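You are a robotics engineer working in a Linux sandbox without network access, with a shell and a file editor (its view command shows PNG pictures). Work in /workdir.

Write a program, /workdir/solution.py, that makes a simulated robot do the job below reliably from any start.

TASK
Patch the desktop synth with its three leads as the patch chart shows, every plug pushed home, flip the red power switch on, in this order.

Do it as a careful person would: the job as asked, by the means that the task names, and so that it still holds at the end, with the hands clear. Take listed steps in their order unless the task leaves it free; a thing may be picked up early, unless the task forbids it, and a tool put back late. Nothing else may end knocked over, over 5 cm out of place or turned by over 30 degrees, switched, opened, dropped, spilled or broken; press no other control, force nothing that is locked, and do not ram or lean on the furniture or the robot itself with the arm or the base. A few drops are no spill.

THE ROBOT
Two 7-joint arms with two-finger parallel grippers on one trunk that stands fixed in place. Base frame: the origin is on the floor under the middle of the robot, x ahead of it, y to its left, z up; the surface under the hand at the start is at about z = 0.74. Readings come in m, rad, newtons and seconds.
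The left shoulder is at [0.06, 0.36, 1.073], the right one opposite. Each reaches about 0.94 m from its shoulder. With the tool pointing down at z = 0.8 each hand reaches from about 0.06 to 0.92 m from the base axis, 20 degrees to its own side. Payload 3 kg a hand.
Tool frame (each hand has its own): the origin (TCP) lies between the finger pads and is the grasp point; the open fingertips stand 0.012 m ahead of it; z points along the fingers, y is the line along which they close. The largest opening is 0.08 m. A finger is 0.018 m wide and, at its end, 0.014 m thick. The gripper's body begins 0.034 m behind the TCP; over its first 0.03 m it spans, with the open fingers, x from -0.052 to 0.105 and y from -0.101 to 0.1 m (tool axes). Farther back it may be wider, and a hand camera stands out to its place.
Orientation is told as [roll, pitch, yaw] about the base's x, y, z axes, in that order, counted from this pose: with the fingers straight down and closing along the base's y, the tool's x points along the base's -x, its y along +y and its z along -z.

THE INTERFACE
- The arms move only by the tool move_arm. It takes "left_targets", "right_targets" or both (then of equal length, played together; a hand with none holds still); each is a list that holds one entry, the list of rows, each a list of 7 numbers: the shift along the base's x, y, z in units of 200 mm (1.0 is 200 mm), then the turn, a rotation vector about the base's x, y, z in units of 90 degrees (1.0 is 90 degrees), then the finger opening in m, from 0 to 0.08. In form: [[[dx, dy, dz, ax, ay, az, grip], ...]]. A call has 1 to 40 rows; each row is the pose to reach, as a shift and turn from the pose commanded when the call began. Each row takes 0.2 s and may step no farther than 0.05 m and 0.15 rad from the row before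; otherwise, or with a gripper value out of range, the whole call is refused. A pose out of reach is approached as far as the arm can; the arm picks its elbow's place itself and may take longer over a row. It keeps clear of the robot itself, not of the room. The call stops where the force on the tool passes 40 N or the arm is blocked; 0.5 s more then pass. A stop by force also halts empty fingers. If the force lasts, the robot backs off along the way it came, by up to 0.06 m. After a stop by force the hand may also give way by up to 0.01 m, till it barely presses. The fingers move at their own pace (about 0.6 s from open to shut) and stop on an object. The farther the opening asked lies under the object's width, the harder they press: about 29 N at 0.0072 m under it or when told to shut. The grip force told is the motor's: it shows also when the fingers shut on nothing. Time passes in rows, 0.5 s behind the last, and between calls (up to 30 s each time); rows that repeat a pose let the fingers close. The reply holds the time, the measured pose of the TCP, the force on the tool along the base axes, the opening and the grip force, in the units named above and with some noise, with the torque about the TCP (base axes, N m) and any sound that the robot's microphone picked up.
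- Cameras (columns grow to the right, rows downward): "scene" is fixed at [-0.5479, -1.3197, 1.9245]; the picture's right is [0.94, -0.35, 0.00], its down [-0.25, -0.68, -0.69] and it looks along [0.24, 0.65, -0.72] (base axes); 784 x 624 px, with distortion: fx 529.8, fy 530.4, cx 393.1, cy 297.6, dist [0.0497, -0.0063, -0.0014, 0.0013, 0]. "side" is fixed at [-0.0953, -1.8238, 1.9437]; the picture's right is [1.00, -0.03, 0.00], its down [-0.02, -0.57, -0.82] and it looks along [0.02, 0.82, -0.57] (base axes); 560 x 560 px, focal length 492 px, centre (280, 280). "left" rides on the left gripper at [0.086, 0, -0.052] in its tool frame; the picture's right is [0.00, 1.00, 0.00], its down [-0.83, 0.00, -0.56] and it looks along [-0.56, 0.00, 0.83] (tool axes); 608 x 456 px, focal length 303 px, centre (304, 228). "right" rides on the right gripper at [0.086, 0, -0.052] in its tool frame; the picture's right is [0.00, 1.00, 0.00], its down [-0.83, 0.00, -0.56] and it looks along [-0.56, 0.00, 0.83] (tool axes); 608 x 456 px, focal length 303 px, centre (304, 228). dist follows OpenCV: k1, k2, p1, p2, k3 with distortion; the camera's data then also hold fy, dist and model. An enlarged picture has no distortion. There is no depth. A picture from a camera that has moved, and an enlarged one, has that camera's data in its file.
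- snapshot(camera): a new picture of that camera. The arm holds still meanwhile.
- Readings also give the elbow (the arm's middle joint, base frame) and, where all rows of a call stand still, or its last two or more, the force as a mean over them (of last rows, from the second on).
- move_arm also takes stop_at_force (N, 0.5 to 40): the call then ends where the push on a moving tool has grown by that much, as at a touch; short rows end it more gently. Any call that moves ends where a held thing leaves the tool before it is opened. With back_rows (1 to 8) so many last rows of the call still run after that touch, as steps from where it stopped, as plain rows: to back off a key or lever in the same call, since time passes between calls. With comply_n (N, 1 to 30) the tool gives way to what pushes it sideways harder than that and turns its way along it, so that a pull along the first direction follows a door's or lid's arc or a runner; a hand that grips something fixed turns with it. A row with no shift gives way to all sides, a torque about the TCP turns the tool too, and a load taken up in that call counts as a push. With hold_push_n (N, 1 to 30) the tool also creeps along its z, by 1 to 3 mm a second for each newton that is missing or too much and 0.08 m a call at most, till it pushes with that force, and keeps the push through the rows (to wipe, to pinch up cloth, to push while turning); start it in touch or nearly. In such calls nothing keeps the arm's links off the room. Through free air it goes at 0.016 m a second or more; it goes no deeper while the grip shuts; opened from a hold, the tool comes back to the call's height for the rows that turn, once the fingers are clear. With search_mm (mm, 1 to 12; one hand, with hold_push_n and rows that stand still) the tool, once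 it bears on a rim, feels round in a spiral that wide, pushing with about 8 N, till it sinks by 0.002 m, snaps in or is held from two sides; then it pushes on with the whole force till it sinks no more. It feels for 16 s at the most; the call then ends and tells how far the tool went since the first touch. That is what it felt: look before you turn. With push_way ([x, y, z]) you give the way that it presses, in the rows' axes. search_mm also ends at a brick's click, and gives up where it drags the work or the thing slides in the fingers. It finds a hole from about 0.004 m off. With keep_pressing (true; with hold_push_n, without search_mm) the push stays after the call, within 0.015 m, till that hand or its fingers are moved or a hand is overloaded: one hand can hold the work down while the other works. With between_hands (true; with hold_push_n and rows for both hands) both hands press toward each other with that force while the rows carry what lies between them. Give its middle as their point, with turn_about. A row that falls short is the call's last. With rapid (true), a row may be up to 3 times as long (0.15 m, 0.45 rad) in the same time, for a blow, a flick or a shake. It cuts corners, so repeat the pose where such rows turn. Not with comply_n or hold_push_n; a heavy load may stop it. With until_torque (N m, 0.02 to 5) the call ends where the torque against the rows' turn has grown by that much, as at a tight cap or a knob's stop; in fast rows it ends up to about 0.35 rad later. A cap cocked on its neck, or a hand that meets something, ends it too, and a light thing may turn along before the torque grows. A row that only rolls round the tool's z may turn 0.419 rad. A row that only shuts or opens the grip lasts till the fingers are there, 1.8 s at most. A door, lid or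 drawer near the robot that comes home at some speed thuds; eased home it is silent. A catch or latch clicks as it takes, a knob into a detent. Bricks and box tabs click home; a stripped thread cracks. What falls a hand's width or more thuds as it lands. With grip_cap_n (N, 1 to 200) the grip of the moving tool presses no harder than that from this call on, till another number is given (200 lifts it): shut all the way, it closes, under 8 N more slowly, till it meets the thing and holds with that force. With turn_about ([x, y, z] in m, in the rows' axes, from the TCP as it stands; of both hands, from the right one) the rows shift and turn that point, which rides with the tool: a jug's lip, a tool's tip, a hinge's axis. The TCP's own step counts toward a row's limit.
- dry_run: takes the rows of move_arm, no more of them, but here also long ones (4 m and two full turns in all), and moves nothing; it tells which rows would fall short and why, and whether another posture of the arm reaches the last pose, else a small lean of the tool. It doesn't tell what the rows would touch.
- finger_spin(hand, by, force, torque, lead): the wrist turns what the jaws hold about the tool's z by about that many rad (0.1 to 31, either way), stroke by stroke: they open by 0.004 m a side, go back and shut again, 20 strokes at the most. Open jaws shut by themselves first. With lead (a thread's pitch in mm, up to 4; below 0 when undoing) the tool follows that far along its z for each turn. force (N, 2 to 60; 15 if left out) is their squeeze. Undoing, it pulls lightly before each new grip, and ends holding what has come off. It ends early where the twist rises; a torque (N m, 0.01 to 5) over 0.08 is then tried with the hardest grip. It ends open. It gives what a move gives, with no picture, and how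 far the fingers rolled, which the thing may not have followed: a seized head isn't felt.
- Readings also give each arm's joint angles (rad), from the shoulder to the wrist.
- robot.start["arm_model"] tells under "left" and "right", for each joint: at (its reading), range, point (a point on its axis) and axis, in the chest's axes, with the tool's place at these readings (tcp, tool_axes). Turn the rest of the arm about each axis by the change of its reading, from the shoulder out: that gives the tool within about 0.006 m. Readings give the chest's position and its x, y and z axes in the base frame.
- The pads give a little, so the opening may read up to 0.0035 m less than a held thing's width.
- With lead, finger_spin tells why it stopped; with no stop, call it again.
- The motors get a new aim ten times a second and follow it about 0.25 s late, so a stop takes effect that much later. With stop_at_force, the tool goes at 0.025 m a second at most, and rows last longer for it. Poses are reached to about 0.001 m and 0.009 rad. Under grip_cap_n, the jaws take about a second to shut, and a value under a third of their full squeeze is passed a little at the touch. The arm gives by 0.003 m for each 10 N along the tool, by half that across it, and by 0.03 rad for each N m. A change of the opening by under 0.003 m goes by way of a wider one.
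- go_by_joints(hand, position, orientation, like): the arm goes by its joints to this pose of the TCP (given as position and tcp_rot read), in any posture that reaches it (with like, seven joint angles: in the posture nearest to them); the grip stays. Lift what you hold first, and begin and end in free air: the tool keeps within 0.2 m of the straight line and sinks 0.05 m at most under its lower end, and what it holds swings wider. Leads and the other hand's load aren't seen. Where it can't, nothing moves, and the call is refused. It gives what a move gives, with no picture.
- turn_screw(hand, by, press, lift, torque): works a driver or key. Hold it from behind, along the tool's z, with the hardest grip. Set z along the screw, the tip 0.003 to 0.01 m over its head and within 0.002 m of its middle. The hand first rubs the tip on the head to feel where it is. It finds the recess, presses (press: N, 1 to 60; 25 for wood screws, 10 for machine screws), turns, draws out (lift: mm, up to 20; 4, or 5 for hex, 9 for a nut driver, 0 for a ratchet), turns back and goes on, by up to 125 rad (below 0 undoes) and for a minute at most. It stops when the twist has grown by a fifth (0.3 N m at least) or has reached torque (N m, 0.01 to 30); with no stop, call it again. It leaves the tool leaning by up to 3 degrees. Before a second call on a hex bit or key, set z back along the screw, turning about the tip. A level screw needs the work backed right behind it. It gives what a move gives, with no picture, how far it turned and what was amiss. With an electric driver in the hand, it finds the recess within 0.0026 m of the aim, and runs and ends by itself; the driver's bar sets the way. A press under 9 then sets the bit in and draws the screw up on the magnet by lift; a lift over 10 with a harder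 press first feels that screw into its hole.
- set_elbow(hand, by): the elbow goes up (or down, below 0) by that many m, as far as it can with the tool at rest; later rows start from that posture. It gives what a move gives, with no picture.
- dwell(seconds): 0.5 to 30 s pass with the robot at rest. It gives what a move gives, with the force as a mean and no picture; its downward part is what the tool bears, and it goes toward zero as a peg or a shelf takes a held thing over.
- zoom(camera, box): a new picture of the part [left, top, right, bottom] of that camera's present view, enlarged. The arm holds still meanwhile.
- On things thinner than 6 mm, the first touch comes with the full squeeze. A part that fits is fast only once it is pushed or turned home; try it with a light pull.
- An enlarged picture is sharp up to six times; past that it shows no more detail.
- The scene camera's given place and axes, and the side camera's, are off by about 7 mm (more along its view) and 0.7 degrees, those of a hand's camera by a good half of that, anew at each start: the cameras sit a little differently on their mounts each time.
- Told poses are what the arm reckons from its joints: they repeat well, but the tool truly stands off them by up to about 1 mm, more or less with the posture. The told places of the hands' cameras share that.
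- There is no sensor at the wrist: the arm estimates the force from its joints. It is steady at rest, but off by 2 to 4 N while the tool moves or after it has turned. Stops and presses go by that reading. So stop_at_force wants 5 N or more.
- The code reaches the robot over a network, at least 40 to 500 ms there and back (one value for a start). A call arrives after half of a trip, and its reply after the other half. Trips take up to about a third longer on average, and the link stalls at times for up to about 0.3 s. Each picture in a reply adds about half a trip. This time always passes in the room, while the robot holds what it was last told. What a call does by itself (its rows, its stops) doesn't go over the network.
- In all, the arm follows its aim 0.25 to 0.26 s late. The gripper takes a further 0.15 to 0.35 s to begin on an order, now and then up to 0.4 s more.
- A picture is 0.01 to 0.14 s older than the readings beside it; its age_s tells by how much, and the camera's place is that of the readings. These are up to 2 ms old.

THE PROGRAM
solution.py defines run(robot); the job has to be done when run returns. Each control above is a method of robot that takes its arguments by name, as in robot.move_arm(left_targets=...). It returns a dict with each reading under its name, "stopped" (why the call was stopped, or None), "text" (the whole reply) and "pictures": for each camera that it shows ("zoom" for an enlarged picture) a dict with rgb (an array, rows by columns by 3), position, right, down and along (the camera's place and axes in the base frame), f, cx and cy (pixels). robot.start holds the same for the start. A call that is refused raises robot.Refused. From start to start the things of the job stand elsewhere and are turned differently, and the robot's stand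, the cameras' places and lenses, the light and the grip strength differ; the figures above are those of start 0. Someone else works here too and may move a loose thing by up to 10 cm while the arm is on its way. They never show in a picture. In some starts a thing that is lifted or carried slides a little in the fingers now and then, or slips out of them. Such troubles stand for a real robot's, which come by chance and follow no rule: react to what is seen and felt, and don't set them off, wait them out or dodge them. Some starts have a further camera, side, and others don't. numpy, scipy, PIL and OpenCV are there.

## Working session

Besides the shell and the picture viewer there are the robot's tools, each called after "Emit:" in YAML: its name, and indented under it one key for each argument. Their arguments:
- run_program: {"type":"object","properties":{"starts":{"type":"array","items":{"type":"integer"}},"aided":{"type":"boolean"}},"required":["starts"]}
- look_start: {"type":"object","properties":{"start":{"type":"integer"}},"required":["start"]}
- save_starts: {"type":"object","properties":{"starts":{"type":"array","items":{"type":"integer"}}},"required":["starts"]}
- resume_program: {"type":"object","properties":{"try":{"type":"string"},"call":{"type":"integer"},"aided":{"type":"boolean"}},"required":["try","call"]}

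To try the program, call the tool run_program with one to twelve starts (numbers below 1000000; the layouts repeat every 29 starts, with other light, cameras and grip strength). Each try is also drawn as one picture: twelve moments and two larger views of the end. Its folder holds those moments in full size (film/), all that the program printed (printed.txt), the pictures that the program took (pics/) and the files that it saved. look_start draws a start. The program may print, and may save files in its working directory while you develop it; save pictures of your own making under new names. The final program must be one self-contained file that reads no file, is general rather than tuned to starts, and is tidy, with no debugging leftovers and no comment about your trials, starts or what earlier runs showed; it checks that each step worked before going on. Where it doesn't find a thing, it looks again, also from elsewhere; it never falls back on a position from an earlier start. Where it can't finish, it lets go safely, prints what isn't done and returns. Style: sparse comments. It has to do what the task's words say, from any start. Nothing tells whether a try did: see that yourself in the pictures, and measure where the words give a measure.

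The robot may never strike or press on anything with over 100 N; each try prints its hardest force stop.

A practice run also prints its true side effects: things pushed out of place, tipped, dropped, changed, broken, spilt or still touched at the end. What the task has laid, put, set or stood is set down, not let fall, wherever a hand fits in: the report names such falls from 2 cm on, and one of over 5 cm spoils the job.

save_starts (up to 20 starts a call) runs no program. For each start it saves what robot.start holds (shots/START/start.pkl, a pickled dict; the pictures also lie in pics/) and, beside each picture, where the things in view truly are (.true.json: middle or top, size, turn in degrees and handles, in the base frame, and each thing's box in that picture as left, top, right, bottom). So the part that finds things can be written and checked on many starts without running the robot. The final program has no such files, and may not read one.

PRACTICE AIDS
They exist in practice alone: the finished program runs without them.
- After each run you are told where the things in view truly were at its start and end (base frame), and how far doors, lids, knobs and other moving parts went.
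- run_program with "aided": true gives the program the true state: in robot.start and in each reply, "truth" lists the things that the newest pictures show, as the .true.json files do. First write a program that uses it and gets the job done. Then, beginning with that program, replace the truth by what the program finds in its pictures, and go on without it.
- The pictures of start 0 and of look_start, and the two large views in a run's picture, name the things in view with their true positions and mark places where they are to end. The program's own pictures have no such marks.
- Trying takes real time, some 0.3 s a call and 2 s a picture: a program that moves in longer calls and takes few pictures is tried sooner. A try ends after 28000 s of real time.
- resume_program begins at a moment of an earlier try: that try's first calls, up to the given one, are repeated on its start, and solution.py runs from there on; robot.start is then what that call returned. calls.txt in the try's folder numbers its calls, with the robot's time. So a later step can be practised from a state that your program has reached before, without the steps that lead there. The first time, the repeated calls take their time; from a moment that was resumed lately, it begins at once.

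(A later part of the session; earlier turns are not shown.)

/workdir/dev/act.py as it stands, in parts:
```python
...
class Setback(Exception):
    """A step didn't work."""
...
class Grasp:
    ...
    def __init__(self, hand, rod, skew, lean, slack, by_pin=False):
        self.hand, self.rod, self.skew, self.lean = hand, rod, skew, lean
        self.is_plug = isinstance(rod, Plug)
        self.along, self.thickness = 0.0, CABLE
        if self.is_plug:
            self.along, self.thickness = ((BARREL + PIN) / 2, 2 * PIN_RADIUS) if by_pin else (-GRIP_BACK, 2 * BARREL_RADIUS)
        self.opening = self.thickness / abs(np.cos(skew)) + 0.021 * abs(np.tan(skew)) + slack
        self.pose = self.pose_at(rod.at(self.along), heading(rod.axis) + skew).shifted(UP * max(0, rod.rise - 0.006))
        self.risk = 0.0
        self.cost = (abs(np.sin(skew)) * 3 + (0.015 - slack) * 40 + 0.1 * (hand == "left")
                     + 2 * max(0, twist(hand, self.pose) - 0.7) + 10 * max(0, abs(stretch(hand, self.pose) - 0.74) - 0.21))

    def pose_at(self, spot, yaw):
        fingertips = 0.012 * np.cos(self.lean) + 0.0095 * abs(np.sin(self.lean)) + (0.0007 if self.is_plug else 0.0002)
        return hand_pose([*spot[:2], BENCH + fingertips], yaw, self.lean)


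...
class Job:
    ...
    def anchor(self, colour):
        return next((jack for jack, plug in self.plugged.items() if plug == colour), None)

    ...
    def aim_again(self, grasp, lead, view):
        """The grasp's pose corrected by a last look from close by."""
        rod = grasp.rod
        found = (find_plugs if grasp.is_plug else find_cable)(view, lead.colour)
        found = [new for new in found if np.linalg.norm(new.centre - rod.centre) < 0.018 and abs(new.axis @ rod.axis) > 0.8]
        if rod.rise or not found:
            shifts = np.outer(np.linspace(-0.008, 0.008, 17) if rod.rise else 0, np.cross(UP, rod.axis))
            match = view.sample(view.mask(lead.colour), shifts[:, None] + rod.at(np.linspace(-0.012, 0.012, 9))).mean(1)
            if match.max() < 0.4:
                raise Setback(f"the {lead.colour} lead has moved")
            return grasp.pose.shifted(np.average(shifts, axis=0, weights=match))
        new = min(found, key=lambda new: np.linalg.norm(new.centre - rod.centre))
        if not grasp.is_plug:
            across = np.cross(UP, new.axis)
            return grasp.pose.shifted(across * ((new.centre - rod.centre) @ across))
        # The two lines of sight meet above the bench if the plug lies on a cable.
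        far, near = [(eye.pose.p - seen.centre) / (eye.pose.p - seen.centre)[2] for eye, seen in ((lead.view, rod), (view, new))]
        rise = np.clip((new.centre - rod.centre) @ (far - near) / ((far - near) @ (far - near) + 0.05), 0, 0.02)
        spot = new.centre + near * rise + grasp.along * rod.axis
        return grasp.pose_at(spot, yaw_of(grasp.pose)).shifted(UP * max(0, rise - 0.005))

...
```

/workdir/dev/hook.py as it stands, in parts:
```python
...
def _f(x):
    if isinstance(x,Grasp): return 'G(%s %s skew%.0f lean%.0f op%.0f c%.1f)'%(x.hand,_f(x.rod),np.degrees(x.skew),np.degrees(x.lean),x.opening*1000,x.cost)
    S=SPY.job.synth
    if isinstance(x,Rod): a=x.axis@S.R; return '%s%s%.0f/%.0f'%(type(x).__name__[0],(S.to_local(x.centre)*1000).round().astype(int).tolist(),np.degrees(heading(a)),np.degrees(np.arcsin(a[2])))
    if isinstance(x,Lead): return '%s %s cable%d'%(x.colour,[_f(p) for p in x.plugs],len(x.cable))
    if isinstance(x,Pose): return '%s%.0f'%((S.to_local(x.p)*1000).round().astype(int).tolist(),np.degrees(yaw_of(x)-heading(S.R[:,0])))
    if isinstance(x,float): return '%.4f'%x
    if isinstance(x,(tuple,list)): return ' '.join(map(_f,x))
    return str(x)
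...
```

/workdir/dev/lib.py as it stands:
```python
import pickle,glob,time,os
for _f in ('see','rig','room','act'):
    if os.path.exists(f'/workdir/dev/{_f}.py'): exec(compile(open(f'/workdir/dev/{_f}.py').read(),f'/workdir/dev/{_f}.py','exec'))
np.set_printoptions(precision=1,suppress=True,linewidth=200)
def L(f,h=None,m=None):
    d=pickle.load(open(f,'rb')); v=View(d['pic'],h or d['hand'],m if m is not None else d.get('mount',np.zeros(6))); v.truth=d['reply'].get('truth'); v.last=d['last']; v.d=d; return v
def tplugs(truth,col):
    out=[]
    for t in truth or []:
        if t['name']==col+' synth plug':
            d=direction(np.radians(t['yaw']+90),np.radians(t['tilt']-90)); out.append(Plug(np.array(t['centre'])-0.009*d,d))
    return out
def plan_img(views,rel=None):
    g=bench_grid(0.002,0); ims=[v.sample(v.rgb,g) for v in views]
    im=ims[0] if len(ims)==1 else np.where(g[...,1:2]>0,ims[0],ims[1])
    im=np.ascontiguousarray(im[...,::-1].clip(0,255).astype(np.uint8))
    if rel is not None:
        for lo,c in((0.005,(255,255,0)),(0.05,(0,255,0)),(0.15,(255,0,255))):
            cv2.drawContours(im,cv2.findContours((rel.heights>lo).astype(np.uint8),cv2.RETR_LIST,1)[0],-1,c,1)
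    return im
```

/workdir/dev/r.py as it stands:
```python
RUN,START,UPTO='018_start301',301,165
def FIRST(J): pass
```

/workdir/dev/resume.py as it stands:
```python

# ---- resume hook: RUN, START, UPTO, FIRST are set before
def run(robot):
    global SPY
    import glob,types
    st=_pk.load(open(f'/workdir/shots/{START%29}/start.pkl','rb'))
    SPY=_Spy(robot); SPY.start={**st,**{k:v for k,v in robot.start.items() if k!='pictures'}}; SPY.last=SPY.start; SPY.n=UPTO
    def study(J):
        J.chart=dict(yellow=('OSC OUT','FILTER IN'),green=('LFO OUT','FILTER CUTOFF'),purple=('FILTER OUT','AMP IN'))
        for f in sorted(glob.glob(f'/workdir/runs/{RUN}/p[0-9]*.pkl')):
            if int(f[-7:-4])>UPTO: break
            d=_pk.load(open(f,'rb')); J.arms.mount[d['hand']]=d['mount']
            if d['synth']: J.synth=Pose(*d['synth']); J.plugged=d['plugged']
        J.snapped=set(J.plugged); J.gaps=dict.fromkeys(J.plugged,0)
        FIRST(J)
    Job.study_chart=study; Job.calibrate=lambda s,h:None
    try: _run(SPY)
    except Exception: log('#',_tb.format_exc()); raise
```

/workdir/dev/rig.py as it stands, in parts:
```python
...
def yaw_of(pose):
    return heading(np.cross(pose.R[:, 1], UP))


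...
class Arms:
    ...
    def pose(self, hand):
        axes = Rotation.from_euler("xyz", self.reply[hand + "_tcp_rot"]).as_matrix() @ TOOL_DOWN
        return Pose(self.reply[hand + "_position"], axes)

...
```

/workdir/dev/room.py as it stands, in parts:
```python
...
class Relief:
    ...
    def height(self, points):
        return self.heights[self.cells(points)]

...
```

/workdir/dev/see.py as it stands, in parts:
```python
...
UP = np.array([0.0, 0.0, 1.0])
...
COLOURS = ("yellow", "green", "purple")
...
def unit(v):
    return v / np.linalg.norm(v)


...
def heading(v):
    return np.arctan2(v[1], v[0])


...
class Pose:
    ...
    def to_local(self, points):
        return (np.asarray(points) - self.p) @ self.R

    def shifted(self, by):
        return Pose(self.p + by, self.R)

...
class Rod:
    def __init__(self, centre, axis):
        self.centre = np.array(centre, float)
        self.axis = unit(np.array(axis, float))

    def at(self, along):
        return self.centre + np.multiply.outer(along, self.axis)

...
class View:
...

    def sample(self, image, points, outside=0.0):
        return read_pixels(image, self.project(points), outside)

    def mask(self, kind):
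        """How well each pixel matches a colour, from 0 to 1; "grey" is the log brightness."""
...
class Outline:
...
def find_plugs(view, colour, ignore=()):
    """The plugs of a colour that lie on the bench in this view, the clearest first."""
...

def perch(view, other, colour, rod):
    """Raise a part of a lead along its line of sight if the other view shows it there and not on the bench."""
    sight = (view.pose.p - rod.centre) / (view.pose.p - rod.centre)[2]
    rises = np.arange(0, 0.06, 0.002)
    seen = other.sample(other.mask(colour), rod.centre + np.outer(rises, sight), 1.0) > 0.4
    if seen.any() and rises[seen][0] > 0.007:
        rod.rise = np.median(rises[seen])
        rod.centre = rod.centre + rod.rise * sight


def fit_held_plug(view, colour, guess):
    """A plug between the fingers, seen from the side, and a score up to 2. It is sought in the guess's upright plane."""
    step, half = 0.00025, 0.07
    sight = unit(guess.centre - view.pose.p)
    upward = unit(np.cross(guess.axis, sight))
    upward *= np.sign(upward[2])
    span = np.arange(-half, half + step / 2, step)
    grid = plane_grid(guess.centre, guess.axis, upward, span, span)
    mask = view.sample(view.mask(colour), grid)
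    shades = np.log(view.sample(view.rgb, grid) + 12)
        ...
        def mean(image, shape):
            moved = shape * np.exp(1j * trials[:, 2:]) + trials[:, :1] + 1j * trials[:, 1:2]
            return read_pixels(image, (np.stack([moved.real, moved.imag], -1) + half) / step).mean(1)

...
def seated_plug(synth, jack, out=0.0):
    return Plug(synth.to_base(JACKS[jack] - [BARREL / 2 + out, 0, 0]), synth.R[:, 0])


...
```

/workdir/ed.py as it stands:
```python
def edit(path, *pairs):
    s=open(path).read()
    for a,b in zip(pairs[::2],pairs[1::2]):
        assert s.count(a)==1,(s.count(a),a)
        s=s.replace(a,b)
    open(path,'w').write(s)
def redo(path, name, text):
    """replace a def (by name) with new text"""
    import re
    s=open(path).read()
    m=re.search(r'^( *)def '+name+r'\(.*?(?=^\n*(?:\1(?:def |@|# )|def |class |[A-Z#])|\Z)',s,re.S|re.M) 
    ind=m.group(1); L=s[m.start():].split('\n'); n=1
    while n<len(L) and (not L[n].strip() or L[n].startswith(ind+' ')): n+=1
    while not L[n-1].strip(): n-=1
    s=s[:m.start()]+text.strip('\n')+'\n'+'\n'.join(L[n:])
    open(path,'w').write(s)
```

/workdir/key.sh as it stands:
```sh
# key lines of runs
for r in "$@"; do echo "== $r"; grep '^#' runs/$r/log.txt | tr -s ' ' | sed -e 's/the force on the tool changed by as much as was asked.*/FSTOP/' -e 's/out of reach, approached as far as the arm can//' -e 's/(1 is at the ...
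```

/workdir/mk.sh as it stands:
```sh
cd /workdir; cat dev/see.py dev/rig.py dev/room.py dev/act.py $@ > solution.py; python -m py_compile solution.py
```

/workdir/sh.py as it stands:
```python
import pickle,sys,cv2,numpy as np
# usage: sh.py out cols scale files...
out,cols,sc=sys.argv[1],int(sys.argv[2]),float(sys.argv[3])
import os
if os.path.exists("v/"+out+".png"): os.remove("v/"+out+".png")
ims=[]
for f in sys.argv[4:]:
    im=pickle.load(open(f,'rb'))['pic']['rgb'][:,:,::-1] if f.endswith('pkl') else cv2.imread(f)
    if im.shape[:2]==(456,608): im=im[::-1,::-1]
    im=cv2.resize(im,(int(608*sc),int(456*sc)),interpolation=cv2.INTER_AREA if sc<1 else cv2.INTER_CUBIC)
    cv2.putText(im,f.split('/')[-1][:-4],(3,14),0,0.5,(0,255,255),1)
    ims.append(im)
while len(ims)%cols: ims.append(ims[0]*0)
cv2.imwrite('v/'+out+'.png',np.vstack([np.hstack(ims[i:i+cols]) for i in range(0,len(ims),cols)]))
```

```bash
cd /workdir && python - <<'E'
from ed import *
edit('dev/see.py','''        self.axis = unit(np.array(axis, float))

    def at(''','''        self.axis = unit(np.array(axis, float))
        self.rise = 0.0

    def at(''')
edit('dev/hook.py',"(S.to_local(x.centre)*1000).round().astype(int).tolist(),np.degrees(heading(a))","(S.to_local(x.centre)*1000).round().astype(int).tolist(),np.degrees(heading(a))")
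open('dev/r.py','w').write('''RUN,START,UPTO='024_start390',390,300
def FIRST(J): pass
''')
E
sh mk.sh dev/hook.py dev/r.py dev/resume.py
```

```text
(no output)
```

Emit:
resume_program:
  try: "024_start390"
  call: 300
  aided: true

```text
start 390: the program ran to its end; ended at 971 s after 142 calls; force stops 0; side effects: none; picture: runs/025_start390/film.png
truly, at the start (base frame, m): yellow synth lead middle [0.596, -0.098, 0.743]; yellow synth plug middle [0.715, -0.099, 0.747], turned -100.0 degrees; yellow synth plug middle [0.707, -0.14, 0.747], turned -100.0 degrees; green synth lead middle [0.665, 0.068, 0.743]; green synth plug middle [0.617, 0.177, 0.747], turned 14.0 degrees; green synth plug middle [0.658, 0.187, 0.747], turned 14.0 degrees; purple synth lead middle [0.586, 0.315, 0.743]; purple synth plug middle [0.693, 0.366, 0.747], turned -75.0 degrees; purple synth plug middle [0.705, 0.326, 0.747], turned -74.0 degrees; red power switch middle [0.746, -0.021, 0.856], turned to -14.0 degrees (shut -14.0, open 14.0); thumb nut middle [0.606, -0.387, 0.892], turned -90.0 degrees; valve guard middle [0.606, -0.455, 0.859], turned -90.0 degrees; valve middle [0.606, -0.429, 0.828], turned -90.0 degrees; scrap tray middle [0.62, -0.275, 0.754], turned -88.0 degrees; thumb nut middle [0.606, -0.523, 0.892], turned -90.0 degrees; milky valve middle [0.606, -0.481, 0.828], turned -90.0 degrees
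truly, at the end (base frame, m): yellow synth lead middle [0.606, 0.099, 0.782]; yellow synth plug middle [0.697, 0.03, 0.814], turned -91.0 degrees; yellow synth plug middle [0.7, 0.182, 0.774], turned -90.0 degrees; green synth lead middle [0.588, 0.06, 0.772]; green synth plug middle [0.699, 0.122, 0.774], turned -90.0 degrees; green synth plug middle [0.697, -0.005, 0.814], turned -91.0 degrees; purple synth lead middle [0.598, 0.033, 0.774]; purple synth plug middle [0.696, -0.036, 0.774], turned -92.0 degrees; purple synth plug middle [0.698, 0.092, 0.814], turned -90.0 degrees; red power switch middle [0.747, -0.021, 0.856], turned to 13.9 degrees (shut -14.0, open 14.0); thumb nut middle [0.606, -0.387, 0.892], turned -90.0 degrees; valve guard middle [0.606, -0.455, 0.859], turned -90.0 degrees; valve middle [0.606, -0.429, 0.828], turned -90.0 degrees; desktop synth tune knob middle [0.774, 0.196, 0.86], turned to -20.0 degrees (shut -140.0, open 140.0); desktop synth speed knob middle [0.773, 0.141, 0.86], turned to 40.0 degrees (shut -140.0, open 140.0); thumb nut middle [0.606, -0.523, 0.892], turned -90.0 degrees
truly, parts that move: red power switch turns from -14 (shut) to 14 (open) degrees: -14 at the start, -14 to 14 on the way, 13.9 at the end; desktop synth tune knob turns from -140 (shut) to 140 (open) degrees: -20 at the start, -20 to -20 on the way, -20 at the end; desktop synth speed knob turns from -140 (shut) to 140 (open) degrees: 40 at the start, 40 to 40 on the way, 40 at the end; desktop synth volume knob turns from -140 (shut) to 140 (open) degrees: -60 at the start, -60 to -60 on the way, -60 at the end; desktop synth cutoff knob turns from -140 (shut) to 140 (open) degrees: 75 at the start, 75 to 75 on the way, 75 at the end; preamp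 gain knob turns from -140 (shut) to 140 (open) degrees: -140 at the start, -140 to -140 on the way, -140 at the end
```

```bash
cd /workdir; sh key.sh 025_start390
```

```text
== 025_start390
308 t684 inspect yellow -> yellow [] cable21
308 SETBACK no yellow plug is in sight patch
313 t687 inspect yellow -> yellow [] cable22
313 t687 best_grasp -> None
313 t687 best_grasp -> G(right R[-119, 8, 55]121/-0 skew0 lean6 op20 c0.4)
313 t687 resting_place yellow -> [-160, 155, 13]121
333 t740 inspect yellow -> yellow ['P[-91, 45, 28]-66/-0'] cable20
333 t740 best_grasp -> G(left P[-91, 45, 28]-66/-0 skew10 lean30 op32 c0.6)
333 t740 way_out -> [0. 0. 0.] [-0. 0. -0.]
336 SETBACK the yellow lead has moved aim_again<straddle
341 t754 inspect yellow -> yellow ['P[-79, 43, 7]-60/-9'] cable20
341 t754 best_grasp -> None
341 t754 best_grasp -> G(left R[-108, 96, 2]127/-0 skew180 lean30 op20 c1.3)
341 t754 resting_place yellow -> [-160, 215, 15]-53
346 straddle<pick !! ["stopped in row 11 (left hand): FSTOP
349 put_down<fetch !! ["stopped in row 18 (left hand): FSTOP
351 put_down<fetch !! ["stopped in row 5 (left hand): FSTOP
362 t801 inspect yellow -> yellow ['P[-82, 59, 42]-70/-14'] cable18
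362 t801 best_grasp -> G(left P[-82, 59, 42]-70/-14 skew30 lean30 op42 c1.9)
362 t801 way_out -> [0. 0. 0.] [-0. 0. -0.]
365 SETBACK the yellow lead has moved aim_again<straddle
370 t814 inspect yellow -> yellow ['P[-79, 51, 29]-70/-12'] cable20
370 t814 best_grasp -> None
370 t814 best_grasp -> G(left R[-95, 115, 27]109/-0 skew205 lean6 op30 c2.6)
370 t814 resting_place yellow -> [-160, 215, 13]-46
392 t868 inspect yellow -> yellow ['P[-55, 171, 6]-13/-5'] cable23
426 out  -0.0024 -0.0018 -0.0004 0.0003 0.0002 -0.0002
438 switch_on !! ['heard: click']
```

```bash
cd /workdir && cat > dev/j6.py <<'E'
exec(open('dev/lib.py').read())
for n in (333,341,362,370):
    v=L(f'runs/025_start390/p{n:03d}.pkl'); S=Pose(*v.d['synth'])
    print(n,v.hand,[(S.to_local(p.centre)*1000,np.degrees([heading(p.axis@S.R),np.arcsin(p.axis[2])])) for p in tplugs(v.truth,'yellow')][:1])
    w=[L(f'runs/025_start390/p{k:03d}.pkl') for k in (n-1,n-2)]; w=[x for x in w if x.hand!=v.hand][0]
    p=find_plugs(v,'yellow',[seated_plug(S,'OSC OUT')])[0]
    sight = (v.pose.p - p.centre) / (v.pose.p - p.centre)[2]
    print(w.sample(w.mask('yellow'),p.centre+np.outer(np.arange(0,0.06,0.002),sight)))
E
python dev/j6.py; python sh.py a 4 0.65 runs/025_start390/p{333,332,336,365}.pkl
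```

```text
333 left [(array([-80.9,  47.4,  11.7]), array([-59.2, -11. ]))]
[0.  0.  0.  0.  0.2 0.5 0.7 0.9 0.9 0.9 1.  1.  1.  1.  1.  0.9 0.7 0.3 0.  0.  0.  0.  0.  0.  0.  0.  0.  0.  0.  0. ]
341 left [(array([-81.2,  47.1,  11.8]), array([-59.1, -11. ]))]
[0.6 0.7 0.7 0.  0.  0.  0.7 1.  1.  1.  0.9 0.  0.  0.  0.  0.  0.  0.  0.  0.  0.  0.  0.  0.  0.  0.  0.  0.  0.  0. ]
362 left [(array([-71.8,  50.7,  15.5]), array([-68.2, -16. ]))]
[0.  0.  0.1 0.  0.  0.3 0.9 1.  1.  1.  0.4 0.  0.  0.  0.  0.  0.  0.  0.  0.  0.  0.  0.  0.  0.  0.  0.  0.  0.  0. ]
370 left [(array([-72. ,  50. ,  15.2]), array([-68.2, -16. ]))]
[0.3 0.  0.  0.  0.2 0.7 0.9 1.  1.  1.  1.  1.  1.  1.  0.9 0.6 0.6 0.4 0.  0.  0.  0.  0.  0.  0.  0.  0.1 0.7 0.5 0.2]
```

View /workdir/v/a.png

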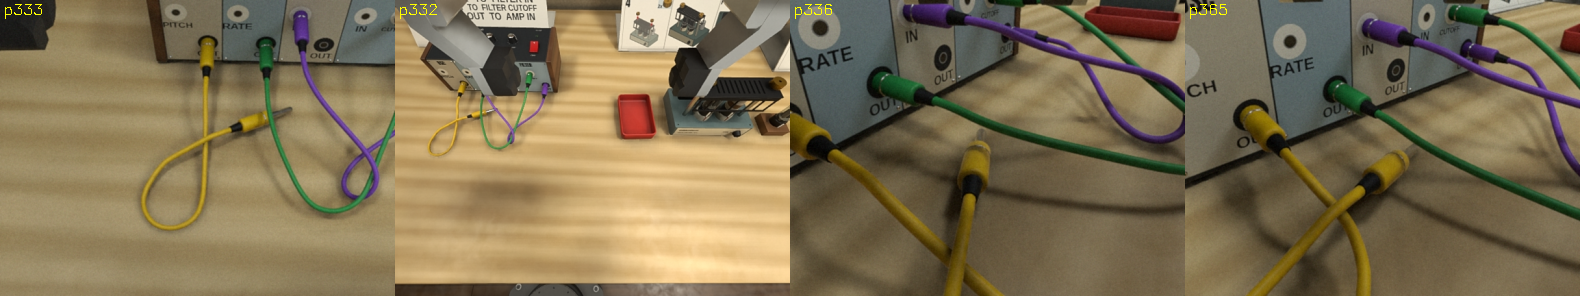

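```bash
cd /workdir && python - <<'E'
from ed import *
edit('dev/see.py','''    def sample(self, image, points, outside=0.0):''','''    def sight(self, point):
        """The way from a point toward the camera, for each unit of height."""
        return (self.pose.p - point) / (self.pose.p - point)[2]

    def sample(self, image, points, outside=0.0):''')
redo('dev/see.py','perch','''
def perch(view, other, colour, rod):
    """Raise a part of a lead along its line of sight if the other view shows it there and no lead on the bench."""
    rises = np.arange(0, 0.06, 0.002)
    line = rod.centre + np.outer(rises, view.sight(rod.centre))
    seen = {kind: other.sample(other.mask(kind), line, 1.0) > 0.4 for kind in COLOURS}
    if seen[colour].any() and not np.any([marks[:4] for marks in seen.values()]):
        rod.rise = np.median(rises[seen[colour]])
        rod.centre = rod.centre + rod.rise * view.sight(rod.centre)


def shift_into_sight(view, other, colour, rod, thickness):
    """The shift along its line of sight that puts a part of a lead where the other view shows it; or None."""
    shifts = np.outer(np.arange(-rod.rise, 0.025, 0.001), view.sight(rod.centre))
    across = thickness / 4 * np.cross(UP, rod.axis)
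    points = np.concatenate([rod.at(np.linspace(-0.014, 0.014, 9)) + way * across for way in (1, -1)])
    match = other.sample(other.mask(colour), shifts[:, None] + points).mean(1)
    return np.average(shifts, axis=0, weights=match ** 12) if match.max() > 0.4 else None
''')
edit('dev/act.py','''        if rod.rise or not found:
            shifts = np.outer(np.linspace(-0.008, 0.008, 17) if rod.rise else 0, np.cross(UP, rod.axis))
            match = view.sample(view.mask(lead.colour), shifts[:, None] + rod.at(np.linspace(-0.012, 0.012, 9))).mean(1)
            if match.max() < 0.4:
                raise Setback(f"the {lead.colour} lead has moved")
            return grasp.pose.shifted(np.average(shifts, axis=0, weights=match))
''','''        if rod.rise or not found:
            if not rod.rise and view.sample(view.mask(lead.colour), rod.at(np.linspace(-0.012, 0.012, 9))).mean() > 0.4:
                return grasp.pose
            shift = shift_into_sight(lead.view, view, lead.colour, rod, grasp.thickness)
            if shift is None or not self.anchor(lead.colour):
                raise Setback(f"the {lead.colour} lead has moved")
            return grasp.pose_at(grasp.pose.p + shift, yaw_of(grasp.pose), rod.rise + shift[2])
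''','''        far, near = [(eye.pose.p - seen.centre) / (eye.pose.p - seen.centre)[2] for eye, seen in ((lead.view, rod), (view, new))]
''','''        far, near = lead.view.sight(rod.centre), view.sight(new.centre)
''','''yaw_of(grasp.pose)).shifted(UP * max(0, rise - 0.005))''','''yaw_of(grasp.pose), rise)''',
'''heading(rod.axis) + skew).shifted(UP * max(0, rod.rise - 0.006))''','''heading(rod.axis) + skew, rod.rise)''',
'''def pose_at(self, spot, yaw):''','''def pose_at(self, spot, yaw, rise=0.0):''',
'''BENCH + fingertips], yaw''','''BENCH + fingertips + max(0, rise - 0.005)], yaw''')
E
cat > dev/j6.py <<'E'
exec(open('dev/lib.py').read())
for run,n,m,c in (('025_start390',333,336,'yellow'),('025_start390',362,365,'yellow'),('024_start390',337,340,'yellow'),('024_start390',362,367,'yellow'),('024_start358',280,284,'purple')):
    v=L(f'runs/{run}/p{n:03d}.pkl'); S=Pose(*v.d['synth'])
    w=[L(f) for f in sorted(glob.glob(f'runs/{run}/p[0-9]*.pkl')) if n-5<int(f[-7:-4])<n]; w=[x for x in w if x.hand!=v.hand and x.d['who'].startswith('survey')][0]
    p=find_plugs(v,c,[seated_plug(S,j) for j,k in v.d['plugged'].items() if k==c])[0]
    t=min(tplugs(v.truth,c),key=lambda t:np.linalg.norm(t.centre-p.centre)).centre
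    e0=(p.centre-t)*1000; perch(v,w,c,p); s=shift_into_sight(v,L(f'runs/{run}/p{m:03d}.pkl'),c,p,0.013)
    print(n,e0,(p.centre-t)*1000,s if s is None else (p.centre+s-t)*1000)
E
python dev/j6.py
```

```text
333 [ 4.4 -4.  -5.2] [ 4.4 -4.  -5.2] [ 2.5 -3.8 -2.4]
362 [ 3.2 -5.2 -9. ] [ 3.2 -5.2 -9. ] [-0.6 -1.3  1.2]
337 [  8.4 -22.1 -29.4] [-1.1  1.6  5.6] [ 1.2 -4.2 -2.8]
362 [  8.  -21.7 -29.4] [-1.2  1.3  4.6] [ 0.1 -2.  -0.2]
280 [ 24.4  15.4 -33.9] [-1.6  0.4  1.1] [-2.2  0.1  1.8]
```

```bash
cd /workdir && sh mk.sh && wc solution.py && (python -m pyflakes solution.py 2>&1 | head); awk 'length>128' solution.py | wc -l; python - <<'E'
import re
s=open('solution.py').read()
for n in set(re.findall(r'def (\w+)',s))|set(re.findall(r'\b([A-Z_]{3,})\b',s)):
    if len(re.findall(r'\b'+n+r'\b',s))<2: print('once',n)
E
sed -n '40,71p;150,372p' dev/see.py; tail -n 32 dev/see.py
```

```text
 1773  9806 88114 solution.py
python3.13: No module named pyflakes
2
once MORPH_CLOSE
once ZXY
once MORPH_ELLIPSE
once TM_CCOEFF_NORMED
once run
once INTER_LINEAR

def direction(yaw, pitch=0.0):
    return np.array([np.cos(yaw) * np.cos(pitch), np.sin(yaw) * np.cos(pitch), np.sin(pitch)])


def disc(radius):
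    return cv2.getStructuringElement(cv2.MORPH_ELLIPSE, (2 * radius + 1,) * 2)


def plane_grid(origin, across, down, columns, rows):
    return origin + columns[None, :, None] * across + rows[:, None, None] * down


class Pose:
    def __init__(self, position, axes):
        self.p = np.array(position, float)
        self.R = np.array(axes, float)

    def to_base(self, points):
        return self.p + np.asarray(points) @ self.R.T

    def to_local(self, points):
        return (np.asarray(points) - self.p) @ self.R

    def shifted(self, by):
        return Pose(self.p + by, self.R)

    def nudged(self, change):
        """Shifted and turned (a rotation vector) in its own axes."""
        return Pose(self.to_base(change[:3]), self.R @ turn(change[3:]))




def find_synth(views):
    """Rough pose of the synth, from a red switch on a dark top of the right size."""
    xs, ys = np.linspace(0.008, 0.112, 8), np.linspace(-0.13, 0.13, 16)
    top = np.array([[x, y, SYNTH_HEIGHT] for x in xs for y in ys])
    beyond = np.array([[x, y, z] for y in ys for x, z in ((0, 0.095), (0, 0.085), (0.132, SYNTH_HEIGHT))])
    best, best_score = None, 1.35
    for view in views:
        grey = view.mask("grey")
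        dark = np.clip((np.percentile(grey, 60) - 0.45 - grey) / 0.3, 0, 1).astype(np.float32)
        count, _, stats, centres = cv2.connectedComponentsWithStats((view.mask("red") > 0.5).astype(np.uint8))
        for i in range(1, count):
            spot = view.on_level(centres[i], BENCH + SWITCH[2])
            area = stats[i, cv2.CC_STAT_AREA] * (view.pose.to_local(spot)[2] / view.f) ** 2
            if not 1.5e-4 < area < 14e-4:
                continue
            for yaw in np.radians(np.arange(-70, 71)):
                axes = turn(UP * yaw)
                pose = Pose(spot - axes @ SWITCH, axes)
                score = (view.sample(dark, pose.to_base(top), 0.5).mean()
                         + 1 - view.sample(dark, pose.to_base(beyond), 0.5).mean())
                if score > best_score:
                    best, best_score = pose, score
    return best


def guess_synth(views):
    """The rough pose, then others turned about the switch, as shadows can falsify its heading."""
    rough = find_synth(views)
    for angle in np.radians([0, 4, -4, 8, -8, 12, -12, 16, -16] if rough else []):
        axes = turn(UP * angle) @ rough.R
        yield Pose(rough.to_base(SWITCH) - axes @ SWITCH, axes)


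def level_patch(synth, place, reach):
    span = np.arange(-reach, reach, 0.001)
    return plane_grid(synth.to_base(place), synth.R[:, 0], synth.R[:, 1], span, span)


def sees_switch(view, synth, reach):
    return view.sample(view.mask("red"), level_patch(synth, SWITCH, reach)).sum() > 80


def lamp_is_lit(view, synth):
    red, green, _ = view.sample(view.rgb, level_patch(synth, LAMP, 0.009)).T
    return np.sum((green > 2 * np.median(green) + 60) & (green > red)) > 12


def find_jacks(view, synth, reach, taken=()):
    """Pixels of the empty jacks that show clearly within `reach` of where they are expected."""
    step = 0.0005
    found = {}
    for name, place in JACKS.items():
        if name in taken:
            continue
        radius, half = (0.004, 16) if name in INPUTS else (0.0105, 27)
        span = np.arange(-half, half + 1) * step
        distance = np.hypot(*np.meshgrid(span, span))
        template = np.clip((distance - radius) / (2 * step) + 0.5, 0, 1)
        weight = np.abs(distance - radius) < 0.003
        size = half + int(reach / step)
        span = np.arange(-size, size + 1) * step
        centre, across = synth.to_base(place), -synth.R[:, 1]
        panel = view.sample(view.mask("grey"), plane_grid(centre, across, -UP, span, span))
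        match = cv2.matchTemplate(panel, template.astype(np.float32), cv2.TM_CCOEFF_NORMED, mask=weight.astype(np.uint8))
        match = np.where(np.abs(match) <= 1, match, 0)
        row, column = np.unravel_index(match.argmax(), match.shape)
        if match.max() < 0.85 or min(row, column) == 0 or max(row, column) == len(match) - 1:
            continue
        offsets = []
        for index, (a, b, c) in ((column, match[row, column - 1:column + 2]), (row, match[row - 1:row + 2, column])):
            offsets.append((index + (a - c) / (2 * min(a - 2 * b + c, -1e-6)) - (len(match) - 1) / 2) * step)
        found[name] = view.project(centre + offsets[0] * across - offsets[1] * UP)
    return found


def jack_errors(view, jacks, synth):
    return view.project(synth.to_base([JACKS[name] for name in jacks])) - list(jacks.values())


def upright(synth, z):
    return Pose([*synth.p[:2], z], turn(UP * heading(synth.R[:, 0])))


def track_synth(view, synth, reach, taken=(), height_doubt=0.001):
    """The synth's pose refined by the jacks in one view, and how many jacks agree with it."""
    jacks = find_jacks(view, synth, reach, taken)
    start = upright(synth, BENCH)
    spread = np.array([reach / 2, reach / 2, height_doubt, 0.004, 0.004, 2 * reach])
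    while len(jacks) >= 2:
        def misfit(change):
            return np.r_[jack_errors(view, jacks, start.nudged(change * spread)).ravel() / 0.3, change]

        fitted = start.nudged(least_squares(misfit, np.zeros(6), loss="soft_l1", f_scale=2).x * spread)
        errors = np.linalg.norm(jack_errors(view, jacks, fitted), axis=1)
        if errors.max() < 0.6 + 100 * reach:
            return fitted, len(jacks)
        del jacks[list(jacks)[errors.argmax()]]
    return synth, 0


def confirm_guess(views, guesses, taken):
    """The synth's pose from the first guess that enough jacks agree with, or None."""
    fits = [(None, 0)]
    for guess in guesses:
        fits += [track_synth(view, guess, 0.015, taken) for view in views]
        if max(count for _, count in fits) > 2:
            break
    return max(fits, key=lambda fit: fit[1])[0]


def calibrate(views, synth):
    """The synth's pose and one camera's mounting error from several views of the jacks, or None."""
    seen = []
    for view in views:
        synth, count = track_synth(view, synth, 0.02, height_doubt=0.005)
        seen.append(find_jacks(view, synth, 0.003))
        if min(count, len(seen[-1])) < 4:
            return None
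    start = upright(synth, BENCH)
    # One row each for the synth, the camera's mount and the arm's own error in every view.
    spread = np.array([[0.03, 0.03, 0.0007, 0.002, 0.002, 0.1], [0.003, 0.003, 0.006, 0.005, 0.005, 0.005]]
                      + [[0.0004] * 3 + [0.001] * 3] * len(views))

    def pixel_errors(change):
        values = change.reshape(spread.shape) * spread
        for view, slack in zip(views, values[2:]):
            view.remount(values[1] + slack)
        fitted = start.nudged(values[0])
        return np.concatenate([jack_errors(view, jacks, fitted).ravel() for view, jacks in zip(views, seen)])

    change = least_squares(lambda c: np.r_[pixel_errors(c) / 0.2, c], np.zeros(spread.size), loss="soft_l1", f_scale=2).x
    if np.median(np.abs(pixel_errors(change))) > 0.4 or np.abs(change[12:]).max() > 6:
        return None
    values = change.reshape(spread.shape) * spread
    return start.nudged(values[0]), values[1]


def read_chart(view, synth):
    """Each lead's two jacks, from the panel drawn on the chart behind the synth, or None."""
    behind = synth.to_base([0.3, 0, 0.2])
    middle, scale = view.project(behind), view.f / view.pose.to_local(behind)[2]
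    dots = {}
    for colour in COLOURS:
        thick = cv2.morphologyEx((view.mask(colour) > 0.4).astype(np.uint8), cv2.MORPH_OPEN,
                                 disc(max(2, round(0.0045 * scale))))
        _, _, stats, centres = cv2.connectedComponentsWithStats(thick)
        offsets = (centres - middle) / scale
        dots[colour] = [centres[i] for i in np.argsort(np.abs(offsets) @ [1, 2])
                        if stats[i, 2:4].max() < 0.03 * scale and (np.abs(offsets[i]) < [0.45, 0.14]).all()][:5]
    names = list(JACKS)
    layout = np.array([JACKS[name][1:] for name in names])
    rim = 0.0092 * np.array([direction(a)[:2] for a in np.linspace(0, 2 * np.pi, 16, endpoint=False)])
    best, best_error = None, 0.003 * scale
    for pairs in itertools.product(*(itertools.combinations(dots[colour], 2) for colour in COLOURS)):
        ends = np.reshape(pairs, (6, 2))
        if np.ptp(ends[:, 1]) > 0.14 * scale or np.ptp(ends[:, 0]) > 0.5 * scale:
            continue
        # The hand cameras see the chart upside down: its inputs lie lowest in the picture, its left at the right.
        by_height = np.argsort(-ends[:, 1])
        order = [i for row in (by_height[:3], by_height[3:]) for i in sorted(row, key=lambda i: -ends[i, 0])]
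        for inputs, outputs in itertools.product(itertools.combinations(range(5), 3),
                                                 itertools.combinations(range(5, 9), 3)):
            chosen = list(inputs + outputs)
            warp = cv2.findHomography(layout[chosen], ends[order])[0]
            if warp is None:
                continue
            drawn = cv2.perspectiveTransform(layout[None], warp)[0]
            error = np.abs(drawn[chosen] - ends[order]).max()
            rims = cv2.perspectiveTransform(layout[:, None] + rim, warp)
            shades = np.median(read_pixels(view.mask("grey"), rims), 1)
            if error < best_error and shades[:5].min() > shades[5:].max():
                jack_of = {end: names[jack] for end, jack in zip(order, chosen)}
                best = {colour: (jack_of[2 * i], jack_of[2 * i + 1]) for i, colour in enumerate(COLOURS)}
                best_error = error
    return best


class Outline:
    """The convex outline of some points in a view."""

    def __init__(self, view, *points):
        pixels = view.project(np.concatenate(points))
        self.corners = pixels[cv2.convexHull(pixels.astype(np.float32), returnPoints=False)[:, 0]]
        self.sides = np.roll(self.corners, -1, 0) - self.corners
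        self.lengths = np.linalg.norm(self.sides, axis=1) + 1e-9
        self.normals = self.sides[:, ::-1] * [1, -1] / self.lengths[:, None]

    def distance(self, pixels):
        return (pixels @ self.normals.T - (self.corners * self.normals).sum(1)).max(-1)

    def walk(self, count):
        ends = np.cumsum(self.lengths)
        places = (np.arange(count) + 0.5) * ends[-1] / count
        i = np.searchsorted(ends, places)
        return self.corners[i] + self.sides[i] * (1 - (ends[i] - places) / self.lengths[i])[:, None], self.normals[i]


def barrel_outline(view, plug):
    return Outline(view, *(plug.ring(end * (BARREL / 2 - back), BARREL_RADIUS - 0.001 + back)
                           for end in (-1, 1) for back in (0, 0.001)))


def boot_outline(view, plug):
    return Outline(view, plug.ring(-BARREL / 2, 0.0044), plug.ring(-BARREL / 2 - BOOT, 0.0031))


def colour_edges(view, colour, points, normals, reach):
    """Where the colour ends along each normal, within `reach` pixels."""
    steps = np.arange(-reach - 3, reach + 3.25, 0.5)
    lines = points[:, None] + steps[:, None] * normals[:, None]
    masks, colours = read_pixels(view.mask(colour), lines), read_pixels(view.rgb, lines)
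    edges = []
    for point, normal, mask, rgb in zip(points, normals, masks, colours):
        ends = [i for i in np.flatnonzero((mask[:-1] >= 0.5) & (mask[1:] < 0.5)) if 5 <= i < len(steps) - 6]
        ends = [i for i in ends if mask[i - 5:i].max() - mask[i + 1:i + 7].min() > 0.45]
        if ends:
            i = min(ends, key=lambda i: abs(steps[i]))
            change = (np.diff(rgb[i - 4:i + 6], axis=0) ** 2).sum(1) + 1e-6
            edges.append(point + normal * (np.average(steps[i - 4:i + 5], weights=change) + 0.25))
    return np.reshape(edges, (-1, 2))


        scores = (0.8 * mean(soft, front) + 0.2 * mean(soft, rear) - 0.8 * mean(soft, around)
                  + mean(edge, np.r_[pin_edges, barrel_edges, boot_edges]))
        best = trials[scores.argmax()]
    across = unit(np.cross(UP, guess.axis))
    rise = upward - sight * (upward @ across) / (sight @ across)
    return Plug(guess.at(best[0]) + best[1] * rise, guess.axis + np.tan(best[2]) * rise), scores.max()


def is_crossed(view, colour, plug):
    """Whether a cable shows in front of a plug's pin or of the fore part of its barrel; faint reflections don't count."""
    for other in COLOURS:
        line = plug.at(np.arange(0.028 if other == colour else 0.005, 0.045, 0.001))
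        if np.sum(view.sample(view.mask(other), line) ** 3) > 1.6:
            return True
    return False


def seated_plug(synth, jack, out=0.0):
    return Plug(synth.to_base(JACKS[jack] - [BARREL / 2 + out, 0, 0]), synth.R[:, 0])


def sees_plug(view, synth, jack, colour):
    return view.sample(view.mask(colour), seated_plug(synth, jack).at(np.linspace(-0.012, 0.012, 9))).mean() > 0.4


def standing_out(view, synth, jack, colour):
    """How far the plug in a jack is from being home; infinite if none shows clearly."""
    spread = np.array([0.004, 0.001, 0.0003, 0.02, 0.01])
    plug, quality = max((fit_plug([view], colour, seated_plug(synth, jack, out), spread, 0.003)
                         for out in np.arange(0, PIN, 0.005)), key=lambda fit: fit[1])
    return -synth.to_local(plug.centre)[0] - BARREL / 2 if quality > 0.4 else np.inf
```

```bash
cd /workdir && sh mk.sh && cp solution.py dev/final_a.py && grep -nE 'open\(|pickle|log\(.#|truth' solution.py
```

```text
894:    def is_open(self, points):
966:        self.plugs = [plug for plug in find_plugs(view, colour, seated) if relief.is_open(plug.centre)][:2 - len(seated)]
967:        self.cable = [rod for rod in find_cable(view, colour) if relief.is_open(rod.centre)
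1169:        return spots[self.relief.is_open(spots)]
```

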